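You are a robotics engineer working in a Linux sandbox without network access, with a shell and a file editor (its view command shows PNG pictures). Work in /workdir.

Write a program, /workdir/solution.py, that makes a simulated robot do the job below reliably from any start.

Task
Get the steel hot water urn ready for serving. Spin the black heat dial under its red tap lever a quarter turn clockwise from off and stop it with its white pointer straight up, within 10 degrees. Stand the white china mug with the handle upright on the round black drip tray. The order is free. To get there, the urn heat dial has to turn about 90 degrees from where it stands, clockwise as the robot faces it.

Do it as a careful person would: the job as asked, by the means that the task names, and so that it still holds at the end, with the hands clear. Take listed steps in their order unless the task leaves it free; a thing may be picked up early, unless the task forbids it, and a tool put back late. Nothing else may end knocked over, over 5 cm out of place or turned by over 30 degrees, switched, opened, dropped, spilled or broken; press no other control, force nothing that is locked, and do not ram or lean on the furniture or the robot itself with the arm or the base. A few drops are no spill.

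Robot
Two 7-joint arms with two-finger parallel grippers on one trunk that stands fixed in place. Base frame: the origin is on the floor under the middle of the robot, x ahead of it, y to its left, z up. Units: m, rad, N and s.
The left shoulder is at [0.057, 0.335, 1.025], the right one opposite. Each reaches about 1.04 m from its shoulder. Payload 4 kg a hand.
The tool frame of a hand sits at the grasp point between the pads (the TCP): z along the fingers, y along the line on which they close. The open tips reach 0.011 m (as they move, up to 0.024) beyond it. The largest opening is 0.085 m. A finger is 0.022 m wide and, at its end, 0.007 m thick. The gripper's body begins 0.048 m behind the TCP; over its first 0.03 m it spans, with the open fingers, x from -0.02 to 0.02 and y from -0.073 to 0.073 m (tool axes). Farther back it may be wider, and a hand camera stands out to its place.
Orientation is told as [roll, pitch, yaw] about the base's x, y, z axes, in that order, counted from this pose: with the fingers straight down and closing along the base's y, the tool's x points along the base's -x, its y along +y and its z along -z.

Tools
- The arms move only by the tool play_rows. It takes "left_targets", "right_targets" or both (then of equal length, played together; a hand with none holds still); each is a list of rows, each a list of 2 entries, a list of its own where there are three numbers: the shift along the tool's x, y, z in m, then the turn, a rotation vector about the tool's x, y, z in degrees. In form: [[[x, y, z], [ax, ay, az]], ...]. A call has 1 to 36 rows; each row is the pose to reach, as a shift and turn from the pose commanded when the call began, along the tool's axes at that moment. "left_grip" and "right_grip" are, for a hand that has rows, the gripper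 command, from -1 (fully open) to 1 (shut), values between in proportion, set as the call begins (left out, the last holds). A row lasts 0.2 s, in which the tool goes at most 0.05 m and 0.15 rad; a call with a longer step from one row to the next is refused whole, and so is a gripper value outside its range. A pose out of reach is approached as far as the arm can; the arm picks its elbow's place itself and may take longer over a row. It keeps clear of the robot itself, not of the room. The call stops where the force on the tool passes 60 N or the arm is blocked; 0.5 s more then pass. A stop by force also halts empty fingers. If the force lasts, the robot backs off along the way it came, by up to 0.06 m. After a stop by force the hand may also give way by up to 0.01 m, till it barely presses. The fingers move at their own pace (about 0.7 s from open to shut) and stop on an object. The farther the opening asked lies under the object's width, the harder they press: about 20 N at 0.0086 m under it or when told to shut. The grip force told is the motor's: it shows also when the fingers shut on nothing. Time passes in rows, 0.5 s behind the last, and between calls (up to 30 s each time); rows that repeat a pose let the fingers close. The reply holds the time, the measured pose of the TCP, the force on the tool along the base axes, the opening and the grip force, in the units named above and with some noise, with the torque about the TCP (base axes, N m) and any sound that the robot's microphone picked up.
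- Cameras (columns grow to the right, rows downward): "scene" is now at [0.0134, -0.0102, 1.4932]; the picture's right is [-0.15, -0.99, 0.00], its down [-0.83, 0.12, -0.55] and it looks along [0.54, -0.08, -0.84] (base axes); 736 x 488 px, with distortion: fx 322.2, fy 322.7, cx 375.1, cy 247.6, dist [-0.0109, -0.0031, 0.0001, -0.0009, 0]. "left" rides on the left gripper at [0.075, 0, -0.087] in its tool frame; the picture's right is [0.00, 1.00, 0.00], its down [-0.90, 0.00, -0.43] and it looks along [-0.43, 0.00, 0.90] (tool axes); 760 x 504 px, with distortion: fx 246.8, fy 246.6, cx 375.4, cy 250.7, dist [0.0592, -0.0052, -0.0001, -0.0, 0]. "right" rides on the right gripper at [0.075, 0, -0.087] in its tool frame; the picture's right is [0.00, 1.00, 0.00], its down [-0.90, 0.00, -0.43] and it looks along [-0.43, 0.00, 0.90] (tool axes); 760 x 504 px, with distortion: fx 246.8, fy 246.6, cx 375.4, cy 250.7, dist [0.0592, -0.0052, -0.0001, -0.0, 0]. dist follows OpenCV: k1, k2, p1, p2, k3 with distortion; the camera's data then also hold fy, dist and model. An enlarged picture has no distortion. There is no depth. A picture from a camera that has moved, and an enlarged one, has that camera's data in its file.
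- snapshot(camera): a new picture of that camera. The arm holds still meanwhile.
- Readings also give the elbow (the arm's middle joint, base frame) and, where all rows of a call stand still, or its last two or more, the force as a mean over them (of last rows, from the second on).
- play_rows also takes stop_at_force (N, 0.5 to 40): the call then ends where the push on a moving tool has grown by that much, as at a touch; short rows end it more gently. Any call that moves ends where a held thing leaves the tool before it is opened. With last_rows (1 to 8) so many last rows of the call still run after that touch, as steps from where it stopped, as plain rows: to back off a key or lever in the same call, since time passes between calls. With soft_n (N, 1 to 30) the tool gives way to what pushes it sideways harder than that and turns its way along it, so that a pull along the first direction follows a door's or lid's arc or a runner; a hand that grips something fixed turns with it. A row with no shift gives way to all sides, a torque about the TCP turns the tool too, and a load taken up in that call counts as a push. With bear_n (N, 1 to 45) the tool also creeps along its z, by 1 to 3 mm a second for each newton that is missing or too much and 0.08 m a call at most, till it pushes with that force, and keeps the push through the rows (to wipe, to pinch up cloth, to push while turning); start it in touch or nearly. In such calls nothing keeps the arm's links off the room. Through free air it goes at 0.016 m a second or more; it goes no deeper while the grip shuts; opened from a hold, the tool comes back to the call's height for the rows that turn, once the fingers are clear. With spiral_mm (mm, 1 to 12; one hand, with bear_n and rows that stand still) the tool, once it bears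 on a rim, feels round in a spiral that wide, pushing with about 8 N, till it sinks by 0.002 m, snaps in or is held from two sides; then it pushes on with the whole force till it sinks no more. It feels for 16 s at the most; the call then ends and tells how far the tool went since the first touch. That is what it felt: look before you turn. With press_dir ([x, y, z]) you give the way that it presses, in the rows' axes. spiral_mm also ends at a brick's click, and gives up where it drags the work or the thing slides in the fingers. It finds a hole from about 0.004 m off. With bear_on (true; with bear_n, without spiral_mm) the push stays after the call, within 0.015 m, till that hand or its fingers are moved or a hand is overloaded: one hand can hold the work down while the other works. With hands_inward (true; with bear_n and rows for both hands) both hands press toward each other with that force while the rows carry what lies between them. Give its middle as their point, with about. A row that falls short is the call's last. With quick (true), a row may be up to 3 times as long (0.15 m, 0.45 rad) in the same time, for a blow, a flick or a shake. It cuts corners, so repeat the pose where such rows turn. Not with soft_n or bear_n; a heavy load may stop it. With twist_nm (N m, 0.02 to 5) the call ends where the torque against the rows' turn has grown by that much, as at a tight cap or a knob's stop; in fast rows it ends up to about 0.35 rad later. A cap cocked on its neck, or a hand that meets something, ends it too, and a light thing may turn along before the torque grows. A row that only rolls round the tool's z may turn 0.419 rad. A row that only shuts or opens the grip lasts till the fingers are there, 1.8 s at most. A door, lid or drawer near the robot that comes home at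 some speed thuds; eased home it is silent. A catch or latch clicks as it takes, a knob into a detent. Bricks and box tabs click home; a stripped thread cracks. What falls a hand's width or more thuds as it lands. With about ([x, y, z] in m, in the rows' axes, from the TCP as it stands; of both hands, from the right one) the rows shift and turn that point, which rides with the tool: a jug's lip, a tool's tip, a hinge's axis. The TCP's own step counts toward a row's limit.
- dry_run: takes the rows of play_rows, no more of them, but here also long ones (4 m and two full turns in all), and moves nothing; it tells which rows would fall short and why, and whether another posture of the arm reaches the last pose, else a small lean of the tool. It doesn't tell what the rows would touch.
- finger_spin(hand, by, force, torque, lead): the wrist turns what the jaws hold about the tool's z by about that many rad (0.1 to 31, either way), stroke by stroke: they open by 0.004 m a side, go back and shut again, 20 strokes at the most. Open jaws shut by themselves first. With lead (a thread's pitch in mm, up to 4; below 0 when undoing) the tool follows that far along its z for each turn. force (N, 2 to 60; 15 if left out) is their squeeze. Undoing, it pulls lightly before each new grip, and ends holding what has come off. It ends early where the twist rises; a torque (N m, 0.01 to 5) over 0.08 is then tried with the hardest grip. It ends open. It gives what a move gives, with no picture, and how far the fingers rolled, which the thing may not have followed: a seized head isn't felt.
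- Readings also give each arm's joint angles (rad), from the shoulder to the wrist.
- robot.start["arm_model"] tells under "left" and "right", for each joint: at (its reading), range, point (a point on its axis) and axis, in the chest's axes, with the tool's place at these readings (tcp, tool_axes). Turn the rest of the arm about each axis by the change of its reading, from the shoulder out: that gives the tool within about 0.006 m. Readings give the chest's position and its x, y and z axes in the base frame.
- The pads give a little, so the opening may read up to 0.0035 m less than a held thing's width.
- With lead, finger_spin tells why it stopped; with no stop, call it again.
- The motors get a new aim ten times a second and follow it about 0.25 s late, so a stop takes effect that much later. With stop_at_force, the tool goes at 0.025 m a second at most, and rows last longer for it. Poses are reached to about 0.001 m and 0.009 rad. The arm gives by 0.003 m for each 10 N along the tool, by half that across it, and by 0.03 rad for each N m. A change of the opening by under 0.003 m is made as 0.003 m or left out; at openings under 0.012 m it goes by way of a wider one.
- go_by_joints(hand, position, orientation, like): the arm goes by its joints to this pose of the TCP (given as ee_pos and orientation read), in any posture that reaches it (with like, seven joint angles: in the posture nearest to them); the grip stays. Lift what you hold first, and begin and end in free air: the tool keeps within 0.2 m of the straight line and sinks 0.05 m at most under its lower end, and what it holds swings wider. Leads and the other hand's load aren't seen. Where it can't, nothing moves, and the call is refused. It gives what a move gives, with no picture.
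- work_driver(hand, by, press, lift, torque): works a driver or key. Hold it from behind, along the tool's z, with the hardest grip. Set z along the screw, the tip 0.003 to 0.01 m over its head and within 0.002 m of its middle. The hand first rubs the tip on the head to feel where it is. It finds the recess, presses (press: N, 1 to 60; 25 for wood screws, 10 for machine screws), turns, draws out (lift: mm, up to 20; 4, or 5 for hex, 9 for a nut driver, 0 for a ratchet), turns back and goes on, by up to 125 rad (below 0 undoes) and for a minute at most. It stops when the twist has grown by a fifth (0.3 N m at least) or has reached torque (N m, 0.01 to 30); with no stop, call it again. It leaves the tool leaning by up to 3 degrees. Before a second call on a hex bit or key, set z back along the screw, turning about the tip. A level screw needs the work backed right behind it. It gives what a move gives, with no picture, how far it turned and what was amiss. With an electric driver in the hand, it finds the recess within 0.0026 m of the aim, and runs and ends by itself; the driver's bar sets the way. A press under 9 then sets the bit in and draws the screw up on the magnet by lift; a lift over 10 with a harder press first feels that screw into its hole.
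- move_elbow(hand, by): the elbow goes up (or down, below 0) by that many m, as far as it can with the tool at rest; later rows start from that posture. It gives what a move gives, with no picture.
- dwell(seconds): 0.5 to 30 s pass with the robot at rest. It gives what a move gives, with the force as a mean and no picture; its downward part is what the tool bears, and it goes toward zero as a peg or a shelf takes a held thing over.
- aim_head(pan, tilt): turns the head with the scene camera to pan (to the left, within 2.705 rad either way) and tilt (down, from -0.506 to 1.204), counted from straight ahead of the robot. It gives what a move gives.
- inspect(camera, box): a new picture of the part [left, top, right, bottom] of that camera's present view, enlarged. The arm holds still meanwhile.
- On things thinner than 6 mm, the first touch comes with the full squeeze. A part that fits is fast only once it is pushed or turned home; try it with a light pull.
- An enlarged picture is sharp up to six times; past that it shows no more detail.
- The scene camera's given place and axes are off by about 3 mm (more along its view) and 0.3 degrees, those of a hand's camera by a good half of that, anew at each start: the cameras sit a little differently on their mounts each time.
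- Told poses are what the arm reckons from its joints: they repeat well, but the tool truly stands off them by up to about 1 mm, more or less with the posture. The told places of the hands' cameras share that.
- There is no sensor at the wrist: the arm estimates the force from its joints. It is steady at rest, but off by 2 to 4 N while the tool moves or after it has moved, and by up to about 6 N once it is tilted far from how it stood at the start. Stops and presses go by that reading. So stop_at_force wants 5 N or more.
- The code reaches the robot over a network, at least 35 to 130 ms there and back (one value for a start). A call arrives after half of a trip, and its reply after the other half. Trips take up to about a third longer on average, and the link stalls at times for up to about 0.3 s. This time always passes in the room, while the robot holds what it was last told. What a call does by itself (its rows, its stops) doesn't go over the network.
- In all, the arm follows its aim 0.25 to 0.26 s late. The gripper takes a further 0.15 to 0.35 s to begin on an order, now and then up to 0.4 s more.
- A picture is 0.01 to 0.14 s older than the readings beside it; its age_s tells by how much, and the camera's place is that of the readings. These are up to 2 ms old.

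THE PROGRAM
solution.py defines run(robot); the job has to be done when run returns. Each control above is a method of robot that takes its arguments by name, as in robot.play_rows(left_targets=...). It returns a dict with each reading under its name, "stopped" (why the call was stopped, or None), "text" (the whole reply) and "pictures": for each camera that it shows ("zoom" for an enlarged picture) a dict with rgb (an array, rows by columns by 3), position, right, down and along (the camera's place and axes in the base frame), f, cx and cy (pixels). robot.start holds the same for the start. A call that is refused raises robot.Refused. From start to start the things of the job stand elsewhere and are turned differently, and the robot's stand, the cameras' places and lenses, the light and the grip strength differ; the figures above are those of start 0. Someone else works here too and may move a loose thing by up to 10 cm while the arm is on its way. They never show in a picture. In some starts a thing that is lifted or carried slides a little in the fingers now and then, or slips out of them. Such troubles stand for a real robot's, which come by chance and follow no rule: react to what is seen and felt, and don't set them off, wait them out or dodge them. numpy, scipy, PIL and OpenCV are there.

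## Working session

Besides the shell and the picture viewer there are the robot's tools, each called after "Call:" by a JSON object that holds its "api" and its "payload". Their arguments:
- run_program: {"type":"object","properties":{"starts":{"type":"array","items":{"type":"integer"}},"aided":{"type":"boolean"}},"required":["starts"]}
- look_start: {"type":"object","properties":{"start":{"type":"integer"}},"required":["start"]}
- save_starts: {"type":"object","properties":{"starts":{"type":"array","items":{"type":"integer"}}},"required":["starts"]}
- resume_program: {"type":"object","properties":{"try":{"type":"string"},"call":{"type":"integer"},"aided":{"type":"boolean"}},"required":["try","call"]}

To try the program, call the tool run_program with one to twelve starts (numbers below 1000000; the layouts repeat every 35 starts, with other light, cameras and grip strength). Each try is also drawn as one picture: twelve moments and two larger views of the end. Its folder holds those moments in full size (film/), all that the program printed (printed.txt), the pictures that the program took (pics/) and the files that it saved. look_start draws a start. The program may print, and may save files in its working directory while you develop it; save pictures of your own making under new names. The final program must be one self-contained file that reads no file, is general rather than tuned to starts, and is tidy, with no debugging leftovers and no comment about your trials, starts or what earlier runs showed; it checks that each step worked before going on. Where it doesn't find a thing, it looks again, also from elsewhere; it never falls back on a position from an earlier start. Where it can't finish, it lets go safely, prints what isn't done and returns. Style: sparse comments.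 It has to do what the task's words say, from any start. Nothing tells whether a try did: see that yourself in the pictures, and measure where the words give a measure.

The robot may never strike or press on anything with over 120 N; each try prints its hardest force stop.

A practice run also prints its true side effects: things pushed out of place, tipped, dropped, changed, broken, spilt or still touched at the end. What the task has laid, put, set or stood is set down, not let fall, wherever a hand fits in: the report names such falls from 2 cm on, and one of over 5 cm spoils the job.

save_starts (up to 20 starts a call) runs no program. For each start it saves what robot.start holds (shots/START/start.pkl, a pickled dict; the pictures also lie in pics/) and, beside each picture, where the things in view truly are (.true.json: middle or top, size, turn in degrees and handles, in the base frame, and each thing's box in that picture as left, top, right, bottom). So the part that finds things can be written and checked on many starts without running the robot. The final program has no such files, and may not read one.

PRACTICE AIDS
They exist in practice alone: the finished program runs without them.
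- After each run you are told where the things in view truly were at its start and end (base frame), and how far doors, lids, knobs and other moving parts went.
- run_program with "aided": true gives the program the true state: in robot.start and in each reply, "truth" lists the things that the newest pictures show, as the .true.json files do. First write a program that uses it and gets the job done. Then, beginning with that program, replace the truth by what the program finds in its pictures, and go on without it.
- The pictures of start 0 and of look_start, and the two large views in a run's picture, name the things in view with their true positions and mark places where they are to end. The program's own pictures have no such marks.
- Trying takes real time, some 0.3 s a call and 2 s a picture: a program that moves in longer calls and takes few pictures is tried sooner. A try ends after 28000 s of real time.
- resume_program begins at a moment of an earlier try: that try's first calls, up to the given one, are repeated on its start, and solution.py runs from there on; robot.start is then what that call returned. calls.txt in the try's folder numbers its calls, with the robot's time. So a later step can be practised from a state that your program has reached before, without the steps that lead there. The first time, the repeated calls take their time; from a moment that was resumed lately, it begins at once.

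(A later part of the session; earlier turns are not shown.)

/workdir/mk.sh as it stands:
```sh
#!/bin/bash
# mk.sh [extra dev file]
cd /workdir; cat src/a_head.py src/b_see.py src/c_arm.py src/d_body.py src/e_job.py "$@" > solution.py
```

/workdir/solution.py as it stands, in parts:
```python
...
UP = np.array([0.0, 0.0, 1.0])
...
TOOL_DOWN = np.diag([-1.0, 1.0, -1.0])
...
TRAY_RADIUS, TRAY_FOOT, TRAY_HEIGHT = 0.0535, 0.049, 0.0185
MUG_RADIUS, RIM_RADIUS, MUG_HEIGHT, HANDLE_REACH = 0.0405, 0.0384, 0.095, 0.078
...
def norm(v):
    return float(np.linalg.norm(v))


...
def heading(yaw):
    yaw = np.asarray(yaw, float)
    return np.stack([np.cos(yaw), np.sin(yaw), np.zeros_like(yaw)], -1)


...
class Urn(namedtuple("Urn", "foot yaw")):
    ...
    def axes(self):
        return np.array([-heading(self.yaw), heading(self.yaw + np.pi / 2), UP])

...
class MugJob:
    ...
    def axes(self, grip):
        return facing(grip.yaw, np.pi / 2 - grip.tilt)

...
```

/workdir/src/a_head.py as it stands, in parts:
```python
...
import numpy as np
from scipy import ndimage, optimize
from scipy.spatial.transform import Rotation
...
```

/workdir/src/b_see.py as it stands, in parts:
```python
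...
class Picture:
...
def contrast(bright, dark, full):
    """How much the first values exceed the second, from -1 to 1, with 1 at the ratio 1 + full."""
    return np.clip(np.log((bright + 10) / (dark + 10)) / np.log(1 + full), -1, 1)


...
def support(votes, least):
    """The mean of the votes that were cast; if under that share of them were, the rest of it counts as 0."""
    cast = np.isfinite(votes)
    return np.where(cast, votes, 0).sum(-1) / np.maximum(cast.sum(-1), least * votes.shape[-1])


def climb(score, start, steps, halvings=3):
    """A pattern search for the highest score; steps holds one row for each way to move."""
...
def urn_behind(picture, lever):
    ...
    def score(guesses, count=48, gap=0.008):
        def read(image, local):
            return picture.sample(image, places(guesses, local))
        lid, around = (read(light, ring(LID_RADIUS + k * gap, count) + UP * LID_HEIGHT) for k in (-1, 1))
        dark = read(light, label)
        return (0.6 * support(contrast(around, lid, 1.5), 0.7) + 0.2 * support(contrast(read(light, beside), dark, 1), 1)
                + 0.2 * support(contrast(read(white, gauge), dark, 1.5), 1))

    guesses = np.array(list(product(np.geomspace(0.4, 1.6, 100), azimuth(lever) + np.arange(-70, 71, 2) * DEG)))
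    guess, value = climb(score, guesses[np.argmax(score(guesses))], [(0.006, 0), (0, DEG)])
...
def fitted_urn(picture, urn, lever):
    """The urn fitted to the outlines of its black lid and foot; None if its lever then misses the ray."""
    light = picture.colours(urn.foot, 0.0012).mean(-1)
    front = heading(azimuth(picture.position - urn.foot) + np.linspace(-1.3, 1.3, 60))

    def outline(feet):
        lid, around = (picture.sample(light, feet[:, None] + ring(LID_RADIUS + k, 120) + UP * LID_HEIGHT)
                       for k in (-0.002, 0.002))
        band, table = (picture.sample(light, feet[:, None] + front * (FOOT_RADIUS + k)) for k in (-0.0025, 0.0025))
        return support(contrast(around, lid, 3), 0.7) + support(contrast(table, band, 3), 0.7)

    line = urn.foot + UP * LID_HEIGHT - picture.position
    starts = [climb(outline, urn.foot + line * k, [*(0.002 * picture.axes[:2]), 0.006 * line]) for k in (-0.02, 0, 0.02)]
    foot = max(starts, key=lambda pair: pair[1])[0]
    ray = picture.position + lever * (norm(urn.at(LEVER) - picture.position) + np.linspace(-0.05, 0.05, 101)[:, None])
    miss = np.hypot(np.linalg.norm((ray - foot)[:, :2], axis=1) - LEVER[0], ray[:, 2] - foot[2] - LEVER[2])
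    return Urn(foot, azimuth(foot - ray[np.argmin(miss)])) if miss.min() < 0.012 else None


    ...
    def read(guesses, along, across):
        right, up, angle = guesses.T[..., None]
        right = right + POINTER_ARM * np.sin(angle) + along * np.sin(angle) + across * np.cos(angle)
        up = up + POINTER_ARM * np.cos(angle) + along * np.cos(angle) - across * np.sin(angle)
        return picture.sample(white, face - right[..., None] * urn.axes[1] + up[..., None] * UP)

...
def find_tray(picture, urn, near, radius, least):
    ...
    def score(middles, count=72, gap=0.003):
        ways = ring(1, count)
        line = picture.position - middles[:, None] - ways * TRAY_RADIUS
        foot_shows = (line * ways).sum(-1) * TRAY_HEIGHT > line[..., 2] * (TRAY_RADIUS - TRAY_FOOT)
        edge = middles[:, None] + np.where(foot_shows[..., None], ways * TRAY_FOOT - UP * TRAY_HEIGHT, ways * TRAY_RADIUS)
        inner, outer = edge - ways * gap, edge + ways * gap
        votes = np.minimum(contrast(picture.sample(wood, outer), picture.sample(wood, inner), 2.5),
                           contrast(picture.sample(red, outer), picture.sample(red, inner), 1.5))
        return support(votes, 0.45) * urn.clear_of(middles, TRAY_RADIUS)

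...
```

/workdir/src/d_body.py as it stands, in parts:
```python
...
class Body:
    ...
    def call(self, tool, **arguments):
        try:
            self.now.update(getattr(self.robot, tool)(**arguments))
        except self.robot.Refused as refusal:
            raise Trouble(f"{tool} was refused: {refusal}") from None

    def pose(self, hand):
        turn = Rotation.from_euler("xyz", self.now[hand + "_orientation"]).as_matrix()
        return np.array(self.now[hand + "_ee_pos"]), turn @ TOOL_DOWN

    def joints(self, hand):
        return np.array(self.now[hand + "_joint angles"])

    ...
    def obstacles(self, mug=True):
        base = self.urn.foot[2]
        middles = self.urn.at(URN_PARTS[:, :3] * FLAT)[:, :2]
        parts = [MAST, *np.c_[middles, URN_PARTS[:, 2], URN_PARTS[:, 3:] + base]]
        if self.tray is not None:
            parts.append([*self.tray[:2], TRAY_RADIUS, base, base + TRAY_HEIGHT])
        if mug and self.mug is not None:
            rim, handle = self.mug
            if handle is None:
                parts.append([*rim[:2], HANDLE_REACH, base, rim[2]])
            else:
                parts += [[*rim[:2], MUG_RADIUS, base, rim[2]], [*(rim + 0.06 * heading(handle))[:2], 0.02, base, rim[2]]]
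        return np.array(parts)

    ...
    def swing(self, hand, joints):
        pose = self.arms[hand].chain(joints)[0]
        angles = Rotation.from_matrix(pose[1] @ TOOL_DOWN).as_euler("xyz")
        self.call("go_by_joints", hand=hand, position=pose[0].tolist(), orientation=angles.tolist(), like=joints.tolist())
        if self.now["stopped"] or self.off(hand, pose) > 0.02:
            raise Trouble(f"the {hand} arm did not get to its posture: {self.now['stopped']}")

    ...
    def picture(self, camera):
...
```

```bash
cd /workdir && python3 - <<'EOF'
import re
def sub(path, old, new):
    s = open(path).read()
    assert s.count(old) == 1, (path, old, s.count(old))
    open(path, "w").write(s.replace(old, new))

sub("src/b_see.py",
"""        dark = read(light, label)
        return (0.6 * support(contrast(around, lid, 1.5), 0.7) + 0.2 * support(contrast(read(light, beside), dark, 1), 1)
                + 0.2 * support(contrast(read(white, gauge), dark, 1.5), 1))
""",
"""        dark = read(light, label)
        return (0.6 * support(contrast(around, lid, 1.5), 0.7)
                + 0.2 * support(contrast(read(light, beside), dark, 1), 1)
                + 0.2 * support(contrast(read(white, gauge), dark, 1.5), 1))
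""")
sub("src/b_see.py",
"""    starts = [climb(outline, urn.foot + line * k, [*(0.002 * picture.axes[:2]), 0.006 * line]) for k in (-0.02, 0, 0.02)]
    foot = max(starts, key=lambda pair: pair[1])[0]
""",
"""    steps = [*(0.002 * picture.axes[:2]), 0.006 * line]
    foot = max((climb(outline, urn.foot + line * k, steps) for k in (-0.02, 0, 0.02)), key=lambda pair: pair[1])[0]
""")
sub("src/b_see.py",
"""        edge = middles[:, None] + np.where(foot_shows[..., None], ways * TRAY_FOOT - UP * TRAY_HEIGHT, ways * TRAY_RADIUS)
""",
"""        foot, top = ways * TRAY_FOOT - UP * TRAY_HEIGHT, ways * TRAY_RADIUS
        edge = middles[:, None] + np.where(foot_shows[..., None], foot, top)
""")
sub("src/d_body.py",
"""                parts += [[*rim[:2], MUG_RADIUS, base, rim[2]], [*(rim + 0.06 * heading(handle))[:2], 0.02, base, rim[2]]]
""",
"""                bow = rim + 0.06 * heading(handle)
                parts += [[*rim[:2], MUG_RADIUS, base, rim[2]], [*bow[:2], 0.02, base, rim[2]]]
""")
sub("src/d_body.py",
"""        angles = Rotation.from_matrix(pose[1] @ TOOL_DOWN).as_euler("xyz")
        self.call("go_by_joints", hand=hand, position=pose[0].tolist(), orientation=angles.tolist(), like=joints.tolist())
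""",
"""        angles = Rotation.from_matrix(pose[1] @ TOOL_DOWN).as_euler("xyz").tolist()
        self.call("go_by_joints", hand=hand, position=pose[0].tolist(), orientation=angles, like=joints.tolist())
""")
for f in ("a_head", "b_see", "c_arm", "d_body"):
    p = f"src/{f}.py"
    s = open(p).read().rstrip("\n") + "\n\n\n"
    open(p, "w").write(s)
EOF
./mk.sh; awk 'length>120{print FILENAME": "FNR": "length}' solution.py; grep -n -B3 "^# ----" solution.py | head -50; python3 -m py_compile solution.py && (python3 -m pyflakes solution.py 2>/dev/null || echo "no pyflakes"); wc -l solution.py; md5sum solution.py; tail -c 200 solution.py | xxd | tail -2
```

```text
43-    """A step did not work out."""
44-
45-
46:# ---------------------------------------------------------------- geometry
--
115-
116-
117-
118:# ---------------------------------------------------------------- seeing
--
397-    return tray if value > least else None
398-
399-
400:# ---------------------------------------------------------------- arms and clearance
--
493-        return np.array([direction * self.axes[0][2], -0.05, 0, 1.95, 0, 1.24, roll])
494-
495-
496:# ---------------------------------------------------------------- moving the robot
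--
700-        return self.aim(azimuth(line), np.arctan2(-line[2], norm(line[:2])))
701-
702-
703:# ---------------------------------------------------------------- looking over the table
--
759-    locate_things(body)
760-
761-
762:# ---------------------------------------------------------------- the dial
--
913-        raise Trouble("the dial does not follow the fingers")
914-
915-
916:# ---------------------------------------------------------------- the mug
--
1159-            self.release()
1160-
1161-
1162:# ---------------------------------------------------------------- the whole job
no pyflakes
1187 solution.py
ef931c07aef96d400acc2bf8c4521fc2  solution.pybash: xxd: command not found
```

```bash
cd /workdir && sed -i '1{/^$/d}' src/b_see.py && ./mk.sh && sed -n 110,121p solution.py && python3 - <<'EOF'
import ast, re
src = open("/workdir/solution.py").read()
print("triple blanks:", len(re.findall(r"\n\n\n\n", src)))
tree = ast.parse(src)
names = [n.name for n in ast.walk(tree) if isinstance(n, (ast.FunctionDef, ast.ClassDef))]
for n in tree.body:
    if isinstance(n, ast.Assign):
        for t in n.targets:
            names += [e.id for e in ast.walk(t) if isinstance(e, ast.Name)]
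    if isinstance(n, (ast.Import, ast.ImportFrom)):
        names += [a.asname or a.name for a in n.names]
for n in sorted(set(names)):
    if len(re.findall(r"\b" + n + r"\b", src)) < 2:
        print("unused:", n)
EOF
md5sum solution.py
```

```text
Mug = namedtuple("Mug", "rim handle")
# Where the dial's pointer was seen from, along which ray, and its angle clockwise from straight up.
Pointer = namedtuple("Pointer", "eye ray angle")
DialGrip = namedtuple("DialGrip", "hand lean pitch roll sweep asides")
MugGrip = namedtuple("MugGrip", "hand yaw tilt side")


# ---------------------------------------------------------------- seeing

class Picture:
    def __init__(self, data):
        self.rgb = np.array(data["rgb"], np.float32)
triple blanks: 0
unused: optimize
15e4a8da49d885b3ac2fdddf5e9a303e  solution.py
```

```bash
cd /workdir && sed -i 's/^from scipy import ndimage, optimize$/from scipy import ndimage/' src/a_head.py && ./mk.sh && python3 -c "import solution" && rm -rf __pycache__ && md5sum solution.py && cp solution.py dev/final_candidate_1.py
```

```text
2d77a7d049a0566f3b18f5fb64d8461d  solution.py
```

Call:
{"api": "run_program", "payload": {"starts": [60,62,63,65,66,67,69,141,70,72,73,75]}}

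```text
start 60: the program ran to its end; ended at 150 s after 85 calls; force stops 0; side effects: none; picture: runs/015_start60/film.png
truly, at the start (base frame, m): urn heat dial middle [0.771, -0.09, 0.768], turned to 0.0 degrees (shut 0.0, open 180.0); mug middle [0.663, 0.166, 0.757], turned 83.0 degrees; urn drip grid top [0.628, -0.062, 0.728], turned 160.0 degrees; urn tap lever middle [0.739, -0.102, 0.908], turned to 0.0 degrees (shut 0.0, open 60.0); drip tray middle [0.622, -0.056, 0.719], turned -135.0 degrees
truly, at the end (base frame, m): urn heat dial middle [0.771, -0.09, 0.768], turned to 90.1 degrees (shut 0.0, open 180.0); mug middle [0.631, -0.044, 0.775], turned 63.0 degrees; urn drip grid top [0.628, -0.062, 0.728], turned 160.0 degrees
truly, parts that move: urn heat dial turns from 0 (shut) to 180 (open) degrees: 0 at the start, 0 to 90.1 on the way, 90.1 at the end; urn tap lever turns from 0 (shut) to 60 (open) degrees: 0 at the start, 0 to 0 on the way, 0 at the end
Done: the heat dial's pointer stands straight up
Done: the mug stands on the drip tray

start 62: the program ran to its end; ended at 171 s after 90 calls; force stops 0; side effects: none; picture: runs/015_start62/film.png
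truly, at the start (base frame, m): urn heat dial middle [0.735, -0.126, 0.768], turned to 0.0 degrees (shut 0.0, open 180.0); mug middle [0.7, 0.214, 0.757], turned 161.0 degrees; urn drip grid top [0.593, -0.097, 0.728], turned 160.0 degrees; urn tap lever middle [0.704, -0.137, 0.908], turned to 0.0 degrees (shut 0.0, open 60.0); drip tray middle [0.587, -0.092, 0.719], turned -135.0 degrees; urn plug middle [0.699, -0.486, 0.62], turned -135.0 degrees; urn cord middle [0.758, -0.351, 0.618]; urn lid middle [0.871, -0.076, 1.071], turned -70.0 degrees; hot water urn middle [0.844, -0.086, 0.877], turned -70.0 degrees
truly, at the end (base frame, m): urn heat dial middle [0.735, -0.126, 0.768], turned to 88.9 degrees (shut 0.0, open 180.0); mug middle [0.575, -0.079, 0.775], turned 134.0 degrees
truly, parts that move: urn heat dial turns from 0 (shut) to 180 (open) degrees: 0 at the start, 0 to 88.9 on the way, 88.9 at the end; urn tap lever turns from 0 (shut) to 60 (open) degrees: 0 at the start, 0 to 0 on the way, 0 at the end
Done: the heat dial's pointer stands straight up
Done: the mug stands on the drip tray

start 63: the program ran to its end; ended at 166 s after 91 calls; force stops 0; side effects: none; picture: runs/015_start63/film.png
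truly, at the start (base frame, m): urn heat dial middle [0.771, -0.09, 0.768], turned to 0.0 degrees (shut 0.0, open 180.0); mug middle [0.732, 0.236, 0.757], turned -40.0 degrees; urn drip grid top [0.628, -0.062, 0.728], turned 160.0 degrees; urn tap lever middle [0.739, -0.102, 0.908], turned to 0.0 degrees (shut 0.0, open 60.0); drip tray middle [0.622, -0.056, 0.719], turned -135.0 degrees
truly, at the end (base frame, m): urn heat dial middle [0.771, -0.09, 0.768], turned to 89.8 degrees (shut 0.0, open 180.0); mug middle [0.638, -0.071, 0.775], turned -56.0 degrees; urn drip grid top [0.628, -0.062, 0.728], turned 160.0 degrees
truly, parts that move: urn heat dial turns from 0 (shut) to 180 (open) degrees: 0 at the start, 0 to 89.8 on the way, 89.8 at the end; urn tap lever turns from 0 (shut) to 60 (open) degrees: 0 at the start, 0 to 0 on the way, 0 at the end
Done: the heat dial's pointer stands straight up
Done: the mug stands on the drip tray

start 65: the program ran to its end; ended at 149 s after 85 calls; force stops 0; side effects: none; picture: runs/015_start65/film.png
truly, at the start (base frame, m): urn heat dial middle [0.806, -0.126, 0.768], turned to 0.0 degrees (shut 0.0, open 180.0); mug middle [0.718, 0.172, 0.757], turned -175.0 degrees; urn drip grid top [0.663, -0.097, 0.728], turned 160.0 degrees; urn tap lever middle [0.775, -0.137, 0.908], turned to 0.0 degrees (shut 0.0, open 60.0); drip tray middle [0.658, -0.092, 0.719], turned -135.0 degrees; urn cord middle [0.829, -0.351, 0.618]; urn plug middle [0.769, -0.486, 0.62], turned -135.0 degrees; urn lid middle [0.942, -0.076, 1.071], turned -70.0 degrees; hot water urn middle [0.915, -0.086, 0.877], turned -70.0 degrees
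truly, at the end (base frame, m): urn heat dial middle [0.806, -0.126, 0.768], turned to 89.4 degrees (shut 0.0, open 180.0); mug middle [0.648, -0.089, 0.775], turned 168.0 degrees; urn drip grid top [0.664, -0.098, 0.728], turned 160.0 degrees
truly, parts that move: urn heat dial turns from 0 (shut) to 180 (open) degrees: 0 at the start, 0 to 89.4 on the way, 89.4 at the end; urn tap lever turns from 0 (shut) to 60 (open) degrees: 0 at the start, 0 to 0 on the way, 0 at the end
Done: the heat dial's pointer stands straight up
Done: the mug stands on the drip tray

start 66: the program ran to its end; ended at 154 s after 91 calls; force stops 0; side effects: none; picture: runs/015_start66/film.png
truly, at the start (base frame, m): urn heat dial middle [0.771, -0.02, 0.768], turned to 0.0 degrees (shut 0.0, open 180.0); mug middle [0.684, 0.262, 0.757], turned 64.0 degrees; urn drip grid top [0.628, 0.009, 0.728], turned 160.0 degrees; urn tap lever middle [0.739, -0.031, 0.908], turned to 0.0 degrees (shut 0.0, open 60.0); drip tray middle [0.622, 0.014, 0.719], turned -135.0 degrees
truly, at the end (base frame, m): urn heat dial middle [0.771, -0.02, 0.768], turned to 89.7 degrees (shut 0.0, open 180.0); mug middle [0.631, 0.023, 0.775], turned 63.0 degrees; urn drip grid top [0.628, 0.009, 0.728], turned 160.0 degrees
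truly, parts that move: urn heat dial turns from 0 (shut) to 180 (open) degrees: 0 at the start, 0 to 89.7 on the way, 89.7 at the end; urn tap lever turns from 0 (shut) to 60 (open) degrees: 0 at the start, 0 to 0 on the way, 0 at the end
Done: the heat dial's pointer stands straight up
Done: the mug stands on the drip tray

start 67: the program ran to its end; ended at 210 s after 136 calls; force stops 0; side effects: none; picture: runs/015_start67/film.png
truly, at the start (base frame, m): urn heat dial middle [0.806, -0.055, 0.768], turned to 0.0 degrees (shut 0.0, open 180.0); mug middle [0.791, 0.296, 0.757], turned 139.0 degrees; urn drip grid top [0.663, -0.027, 0.728], turned 160.0 degrees; urn tap lever middle [0.775, -0.066, 0.908], turned to 0.0 degrees (shut 0.0, open 60.0); drip tray middle [0.658, -0.021, 0.719], turned -135.0 degrees
truly, at the end (base frame, m): urn heat dial middle [0.806, -0.055, 0.768], turned to 89.6 degrees (shut 0.0, open 180.0); mug middle [0.649, -0.011, 0.775], turned 127.0 degrees; urn drip grid top [0.663, -0.027, 0.728], turned 160.0 degrees
truly, parts that move: urn heat dial turns from 0 (shut) to 180 (open) degrees: 0 at the start, 0 to 89.6 on the way, 89.6 at the end; urn tap lever turns from 0 (shut) to 60 (open) degrees: 0 at the start, 0 to 0 on the way, 0 at the end
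Trouble: the mug did not end in the middle of the tray
Done: the heat dial's pointer stands straight up
Done: the mug stands on the drip tray

start 69: the program ran to its end; ended at 151 s after 84 calls; force stops 0; side effects: none; picture: runs/015_start69/film.png
truly, at the start (base frame, m): urn heat dial middle [0.771, -0.091, 0.768], turned to 0.0 degrees (shut 0.0, open 180.0); mug middle [0.653, 0.18, 0.757], turned 108.0 degrees; urn drip grid top [0.628, -0.062, 0.728], turned 160.0 degrees; urn tap lever middle [0.739, -0.102, 0.908], turned to 0.0 degrees (shut 0.0, open 60.0); drip tray middle [0.622, -0.057, 0.719], turned -135.0 degrees; urn lid middle [0.907, -0.041, 1.071], turned -70.0 degrees
truly, at the end (base frame, m): urn heat dial middle [0.771, -0.09, 0.768], turned to 88.9 degrees (shut 0.0, open 180.0); mug middle [0.623, -0.046, 0.775], turned 92.0 degrees; urn drip grid top [0.628, -0.062, 0.728], turned 160.0 degrees
truly, parts that move: urn heat dial turns from 0 (shut) to 180 (open) degrees: 0 at the start, 0 to 89 on the way, 88.9 at the end; urn tap lever turns from 0 (shut) to 60 (open) degrees: 0 at the start, 0 to 0 on the way, 0 at the end
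Done: the heat dial's pointer stands straight up
Done: the mug stands on the drip tray

start 141: the program ran to its end; ended at 182 s after 98 calls; force stops 0; side effects: none; picture: runs/015_start141/film.png
truly, at the start (base frame, m): urn heat dial middle [0.431, -0.559, 0.768], turned to 0.0 degrees (shut 0.0, open 180.0); mug middle [0.549, -0.254, 0.757], turned 40.0 degrees; urn drip grid top [0.35, -0.438, 0.728], turned 115.0 degrees; urn tap lever middle [0.401, -0.545, 0.908], turned to 0.0 degrees (shut 0.0, open 60.0); urn lid middle [0.562, -0.62, 1.071], turned -115.0 degrees; drip tray middle [0.35, -0.43, 0.719], turned -180.0 degrees; hot water urn middle [0.536, -0.608, 0.877], turned -115.0 degrees
truly, at the end (base frame, m): urn heat dial middle [0.431, -0.559, 0.768], turned to 91.1 degrees (shut 0.0, open 180.0); mug middle [0.364, -0.441, 0.775], turned 0.0 degrees; urn drip grid top [0.35, -0.438, 0.728], turned 115.0 degrees; urn tap lever middle [0.401, -0.545, 0.908], turned to 0.0 degrees (shut 0.0, open 60.0); drip tray middle [0.35, -0.43, 0.719], turned 180.0 degrees
truly, parts that move: urn heat dial turns from 0 (shut) to 180 (open) degrees: 0 at the start, 0 to 91.1 on the way, 91.1 at the end; urn tap lever turns from 0 (shut) to 60 (open) degrees: 0 at the start, 0 to 0 on the way, 0 at the end; thermometer needle turns from -120 (shut) to 120 (open) degrees: -80 at the start, -80 to -60.7 on the way, -60.7 at the end
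Done: the heat dial's pointer stands straight up
Done: the mug stands on the drip tray

start 70: the program ran to its end; ended at 150 s after 86 calls; force stops 0; side effects: none; picture: runs/015_start70/film.png
truly, at the start (base frame, m): urn heat dial middle [0.771, -0.02, 0.768], turned to 0.0 degrees (shut 0.0, open 180.0); mug middle [0.664, 0.295, 0.757], turned -137.0 degrees; urn drip grid top [0.628, 0.009, 0.728], turned 160.0 degrees; urn tap lever middle [0.739, -0.031, 0.908], turned to 0.0 degrees (shut 0.0, open 60.0); thermometer needle middle [0.772, -0.011, 0.986], turned to -80.0 degrees (shut -120.0, open 120.0); drip tray middle [0.622, 0.014, 0.719], turned -135.0 degrees
truly, at the end (base frame, m): urn heat dial middle [0.771, -0.02, 0.768], turned to 89.8 degrees (shut 0.0, open 180.0); mug middle [0.612, 0.009, 0.775], turned -165.0 degrees; urn drip grid top [0.628, 0.009, 0.728], turned 160.0 degrees
truly, parts that move: urn heat dial turns from 0 (shut) to 180 (open) degrees: 0 at the start, 0 to 89.8 on the way, 89.8 at the end; urn tap lever turns from 0 (shut) to 60 (open) degrees: 0 at the start, 0 to 0 on the way, 0 at the end; thermometer needle turns from -120 (shut) to 120 (open) degrees: -80 at the start, -80 to -65.9 on the way, -65.9 at the end
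Done: the heat dial's pointer stands straight up
Done: the mug stands on the drip tray

start 72: the program ran to its end; ended at 144 s after 82 calls; force stops 0; side effects: none; picture: runs/015_start72/film.png
truly, at the start (base frame, m): urn heat dial middle [0.771, -0.02, 0.768], turned to 0.0 degrees (shut 0.0, open 180.0); mug middle [0.629, 0.26, 0.757], turned 22.0 degrees; urn drip grid top [0.628, 0.009, 0.728], turned 160.0 degrees; urn tap lever middle [0.739, -0.031, 0.908], turned to 0.0 degrees (shut 0.0, open 60.0); drip tray middle [0.622, 0.014, 0.719], turned -135.0 degrees; urn lid middle [0.907, 0.03, 1.071], turned -70.0 degrees
truly, at the end (base frame, m): urn heat dial middle [0.771, -0.02, 0.768], turned to 89.2 degrees (shut 0.0, open 180.0); mug middle [0.642, 0.013, 0.775], turned 3.0 degrees
truly, parts that move: urn heat dial turns from 0 (shut) to 180 (open) degrees: 0 at the start, 0 to 89.2 on the way, 89.2 at the end; urn tap lever turns from 0 (shut) to 60 (open) degrees: 0 at the start, 0 to 0 on the way, 0 at the end
Done: the heat dial's pointer stands straight up
Done: the mug stands on the drip tray

start 73: the program ran to its end; ended at 148 s after 82 calls; force stops 0; side effects: none; picture: runs/015_start73/film.png
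truly, at the start (base frame, m): urn heat dial middle [0.771, -0.02, 0.768], turned to 0.0 degrees (shut 0.0, open 180.0); mug middle [0.699, 0.258, 0.757], turned -115.0 degrees; urn drip grid top [0.628, 0.009, 0.728], turned 160.0 degrees; urn tap lever middle [0.739, -0.031, 0.908], turned to 0.0 degrees (shut 0.0, open 60.0); drip tray middle [0.622, 0.014, 0.719], turned -135.0 degrees; urn lid middle [0.907, 0.03, 1.071], turned -70.0 degrees
truly, at the end (base frame, m): urn heat dial middle [0.771, -0.02, 0.768], turned to 89.1 degrees (shut 0.0, open 180.0); mug middle [0.609, 0.003, 0.775], turned -139.0 degrees; urn drip grid top [0.628, 0.008, 0.728], turned 160.0 degrees
truly, parts that move: urn heat dial turns from 0 (shut) to 180 (open) degrees: 0 at the start, 0 to 89.1 on the way, 89.1 at the end; urn tap lever turns from 0 (shut) to 60 (open) degrees: 0 at the start, 0 to 0 on the way, 0 at the end
Done: the heat dial's pointer stands straight up
Done: the mug stands on the drip tray

start 75: the program ran to its end; ended at 152 s after 82 calls; force stops 0; side effects: none; picture: runs/015_start75/film.png
truly, at the start (base frame, m): urn heat dial middle [0.735, -0.126, 0.768], turned to 0.0 degrees (shut 0.0, open 180.0); mug middle [0.616, 0.178, 0.757], turned 137.0 degrees; urn drip grid top [0.593, -0.097, 0.728], turned 160.0 degrees; urn tap lever middle [0.704, -0.137, 0.908], turned to 0.0 degrees (shut 0.0, open 60.0); drip tray middle [0.587, -0.092, 0.719], turned -135.0 degrees; urn lid middle [0.871, -0.076, 1.071], turned -70.0 degrees; urn cord middle [0.758, -0.351, 0.618]; urn plug middle [0.699, -0.486, 0.62], turned -135.0 degrees; hot water urn middle [0.844, -0.086, 0.877], turned -70.0 degrees
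truly, at the end (base frame, m): urn heat dial middle [0.735, -0.126, 0.768], turned to 89.7 degrees (shut 0.0, open 180.0); mug middle [0.579, -0.079, 0.775], turned 115.0 degrees
truly, parts that move: urn heat dial turns from 0 (shut) to 180 (open) degrees: 0 at the start, 0 to 89.7 on the way, 89.7 at the end; urn tap lever turns from 0 (shut) to 60 (open) degrees: 0 at the start, 0 to 0 on the way, 0 at the end
Done: the heat dial's pointer stands straight up
Done: the mug stands on the drip tray
```

```bash
cd /workdir && md5sum solution.py dev/final_candidate_1.py && ls runs | grep ^015 && ls runs/015_start67 && python3 - <<'EOF'
import numpy as np
rows = {60:(0.631,-0.044,63,0.622,-0.056),62:(0.575,-0.079,134,0.587,-0.092),63:(0.638,-0.071,-56,0.622,-0.056),
65:(0.648,-0.089,168,0.658,-0.092),66:(0.631,0.023,63,0.622,0.014),67:(0.649,-0.011,127,0.658,-0.021),
69:(0.623,-0.046,92,0.622,-0.057),141:(0.364,-0.441,0,0.35,-0.43),70:(0.612,0.009,-165,0.622,0.014),
72:(0.642,0.013,3,0.622,0.014),73:(0.609,0.003,-139,0.622,0.014),75:(0.579,-0.079,115,0.587,-0.092)}
for s,(x,y,a,tx,ty) in rows.items():
    d = np.array([x,y]) - 0.019*np.array([np.cos(np.radians(a)),np.sin(np.radians(a))]) - [tx,ty]
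    print(s, (d*1000).round(1), round(1000*np.linalg.norm(d),1))
EOF
cat runs/015_start67/calls.txt | cut -c1-150 | sed -n 45,140p
```

```text
2d77a7d049a0566f3b18f5fb64d8461d  solution.py
2d77a7d049a0566f3b18f5fb64d8461d  dev/final_candidate_1.py
015_start141
015_start60
015_start62
015_start63
015_start65
015_start66
015_start67
015_start69
015_start70
015_start72
015_start73
015_start75
calls.txt
film
film.png
pics
printed.txt
solution.py
60 [ 0.4 -4.9] 4.9
62 [ 1.2 -0.7] 1.4
63 [5.4 0.8] 5.4
65 [ 8.6 -1. ] 8.6
66 [ 0.4 -7.9] 7.9
67 [ 2.4 -5.2] 5.7
69 [ 1.7 -8. ] 8.2
141 [ -5. -11.] 12.1
70 [ 8.4 -0.1] 8.4
72 [ 1. -2.] 2.2
73 [1.3 1.5] 2.0
75 [ 0.  -4.2] 4.2
45 96.0 s go_by_joints
46 96.1 s snapshot
47 97.5 s aim_head
48 97.5 s snapshot
49 98.9 s aim_head
50 99.0 s snapshot
51 99.0 s inspect
52 100.4 s inspect
53 105.7 s go_by_joints
54 109.0 s go_by_joints
55 109.1 s snapshot
56 110.9 s play_rows
57 110.9 s snapshot
58 112.5 s play_rows
59 113.9 s play_rows
60 113.9 s snapshot
61 115.8 s play_rows
62 115.8 s snapshot
63 117.6 s play_rows
64 117.7 s snapshot
65 121.1 s play_rows
66 121.1 s snapshot
67 123.6 s play_rows
68 123.6 s snapshot
69 123.8 s inspect
70 125.4 s play_rows
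71 125.5 s snapshot
72 125.7 s inspect
73 128.7 s play_rows
74 128.7 s snapshot
75 130.6 s play_rows
76 130.6 s snapshot
77 132.7 s play_rows
78 132.8 s snapshot
79 132.9 s inspect
80 134.8 s play_rows
81 134.8 s snapshot
82 136.3 s play_rows
83 136.4 s snapshot
84 136.6 s inspect
85 140.0 s play_rows
86 141.5 s play_rows
87 143.9 s play_rows
88 145.8 s play_rows
89 148.7 s go_by_joints
90 154.0 s go_by_joints
91 154.1 s snapshot
92 155.5 s aim_head
93 155.5 s snapshot
94 156.9 s aim_head
95 156.9 s snapshot
96 157.0 s inspect
97 158.2 s inspect
98 158.4 s snapshot
99 159.8 s aim_head
100 159.9 s snapshot
101 161.3 s aim_head
102 161.3 s snapshot
103 161.4 s inspect
104 162.7 s inspect
105 168.4 s go_by_joints
106 171.2 s go_by_joints
107 173.6 s play_rows
108 173.7 s snapshot
109 173.9 s inspect
110 175.5 s play_rows
111 175.6 s snapshot
112 179.0 s play_rows
113 179.1 s snapshot
114 181.8 s play_rows
115 181.8 s snapshot
116 182.0 s inspect
117 183.6 s play_rows
118 183.7 s snapshot
119 183.9 s inspect
120 185.5 s play_rows
121 185.6 s snapshot
122 187.1 s play_rows
123 187.1 s snapshot
124 190.7 s play_rows
125 192.3 s play_rows
126 194.7 s play_rows
127 196.6 s play_rows
128 199.8 s go_by_joints
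129 205.4 s go_by_joints
130 205.4 s snapshot
131 206.8 s aim_head
132 206.9 s snapshot
133 208.3 s aim_head
134 208.3 s snapshot
135 208.4 s inspect
136 209.7 s inspect
```

View /workdir/runs/015_start141/film.png

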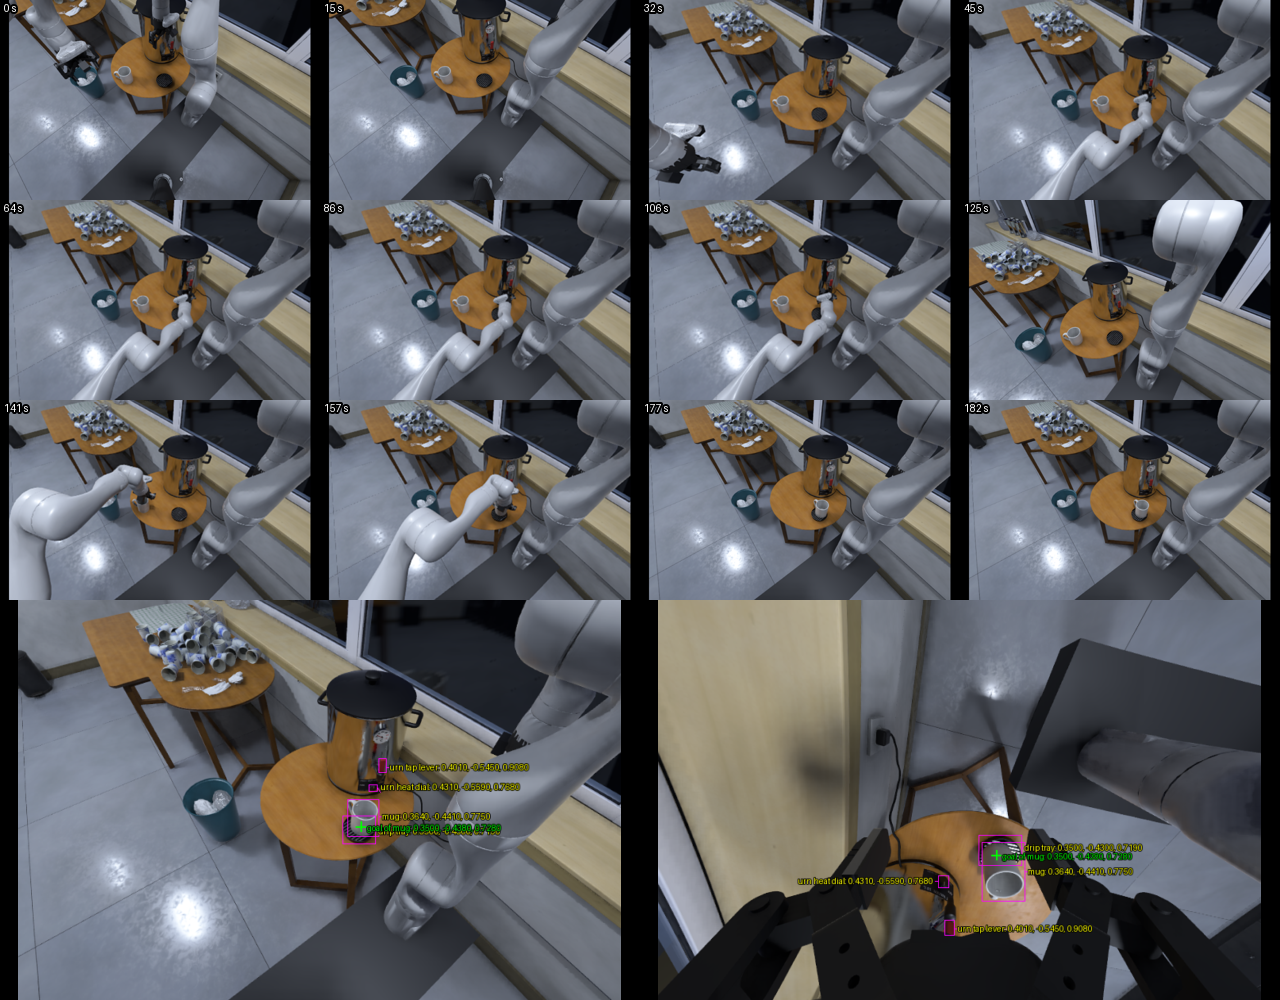

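View /workdir/runs/015_start67/film.png

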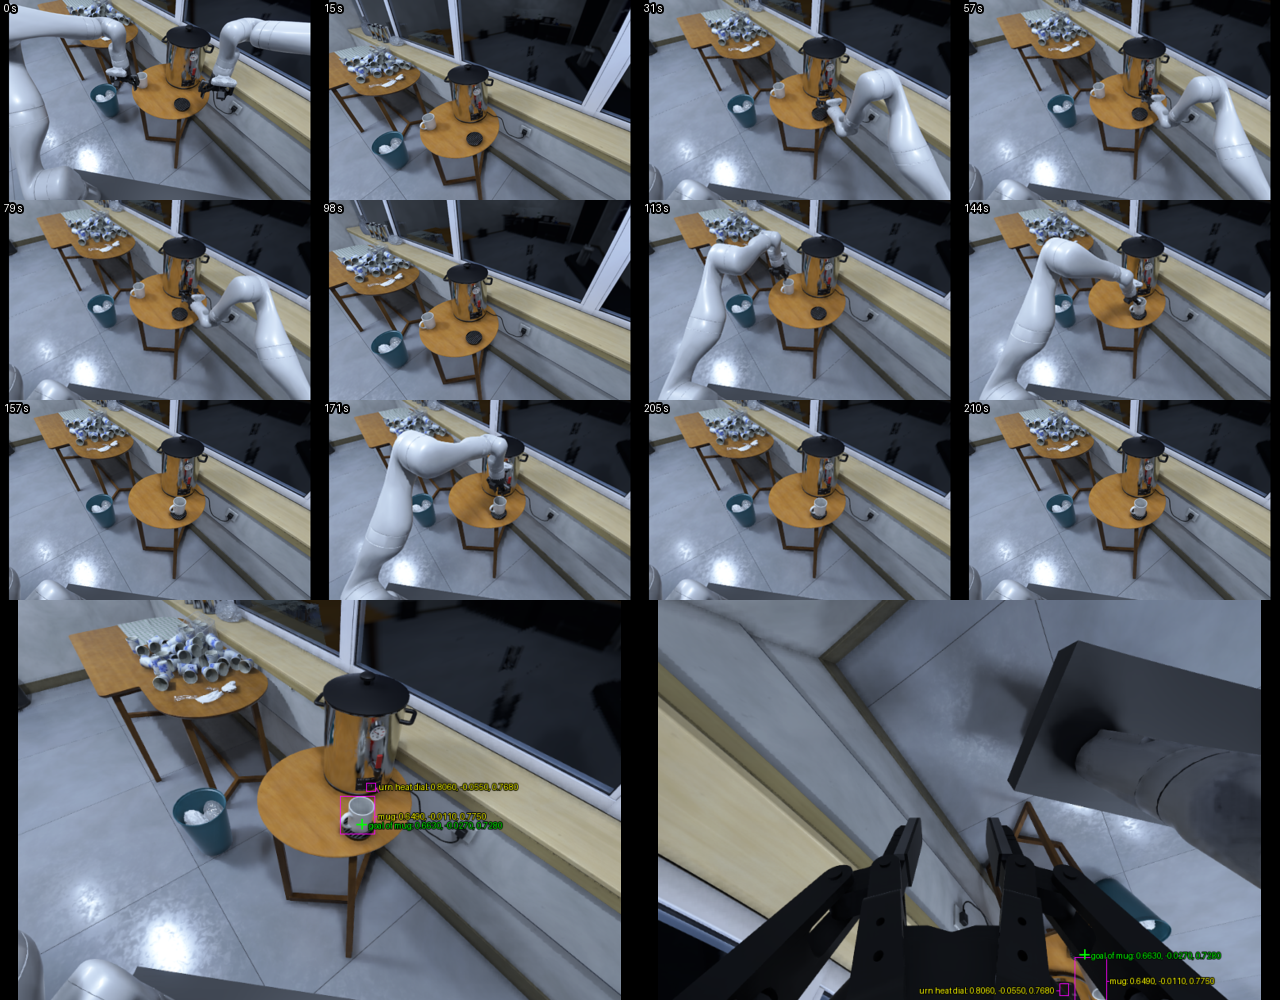

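```bash
cd /workdir && ls runs/015_start67/pics | grep png | tr '\n' ' ' && python3 - <<'EOF'
import glob, os
from PIL import Image, ImageDraw
files = sorted(glob.glob("/workdir/runs/015_start67/pics/*.png"))
pick = [f for f in files if 60 <= int(os.path.basename(f).split("_")[0]) <= 113 and ("left" in f)]
print(); print([os.path.basename(f) for f in pick])
EOF
```

```text
000_left.png 000_right.png 000_scene.png 007_scene.png 009_scene.png 011_scene.png 012_zoom.png 013_zoom.png 018_zoom.png 020_zoom.png 028_zoom.png 036_zoom.png 043_zoom.png 051_zoom.png 055_zoom.png 060_scene.png 062_scene.png 064_scene.png 065_zoom.png 066_zoom.png 070_left.png 072_left.png 076_left.png 078_left.png 080_left.png 083_left.png 085_left.png 086_zoom.png 088_left.png 089_zoom.png 092_left.png 094_left.png 096_left.png 097_zoom.png 099_left.png 102_left.png 103_zoom.png 112_scene.png 114_scene.png 116_scene.png 117_zoom.png 118_zoom.png 119_scene.png 121_scene.png 123_scene.png 124_zoom.png 125_zoom.png 130_left.png 131_zoom.png 133_left.png 135_left.png 138_left.png 139_zoom.png 141_left.png 142_zoom.png 144_left.png 146_left.png 155_scene.png 157_scene.png 159_scene.png 160_zoom.png 161_zoom.png 
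['070_left.png', '072_left.png', '076_left.png', '078_left.png', '080_left.png', '083_left.png', '085_left.png', '088_left.png', '092_left.png', '094_left.png', '096_left.png', '099_left.png', '102_left.png']
```

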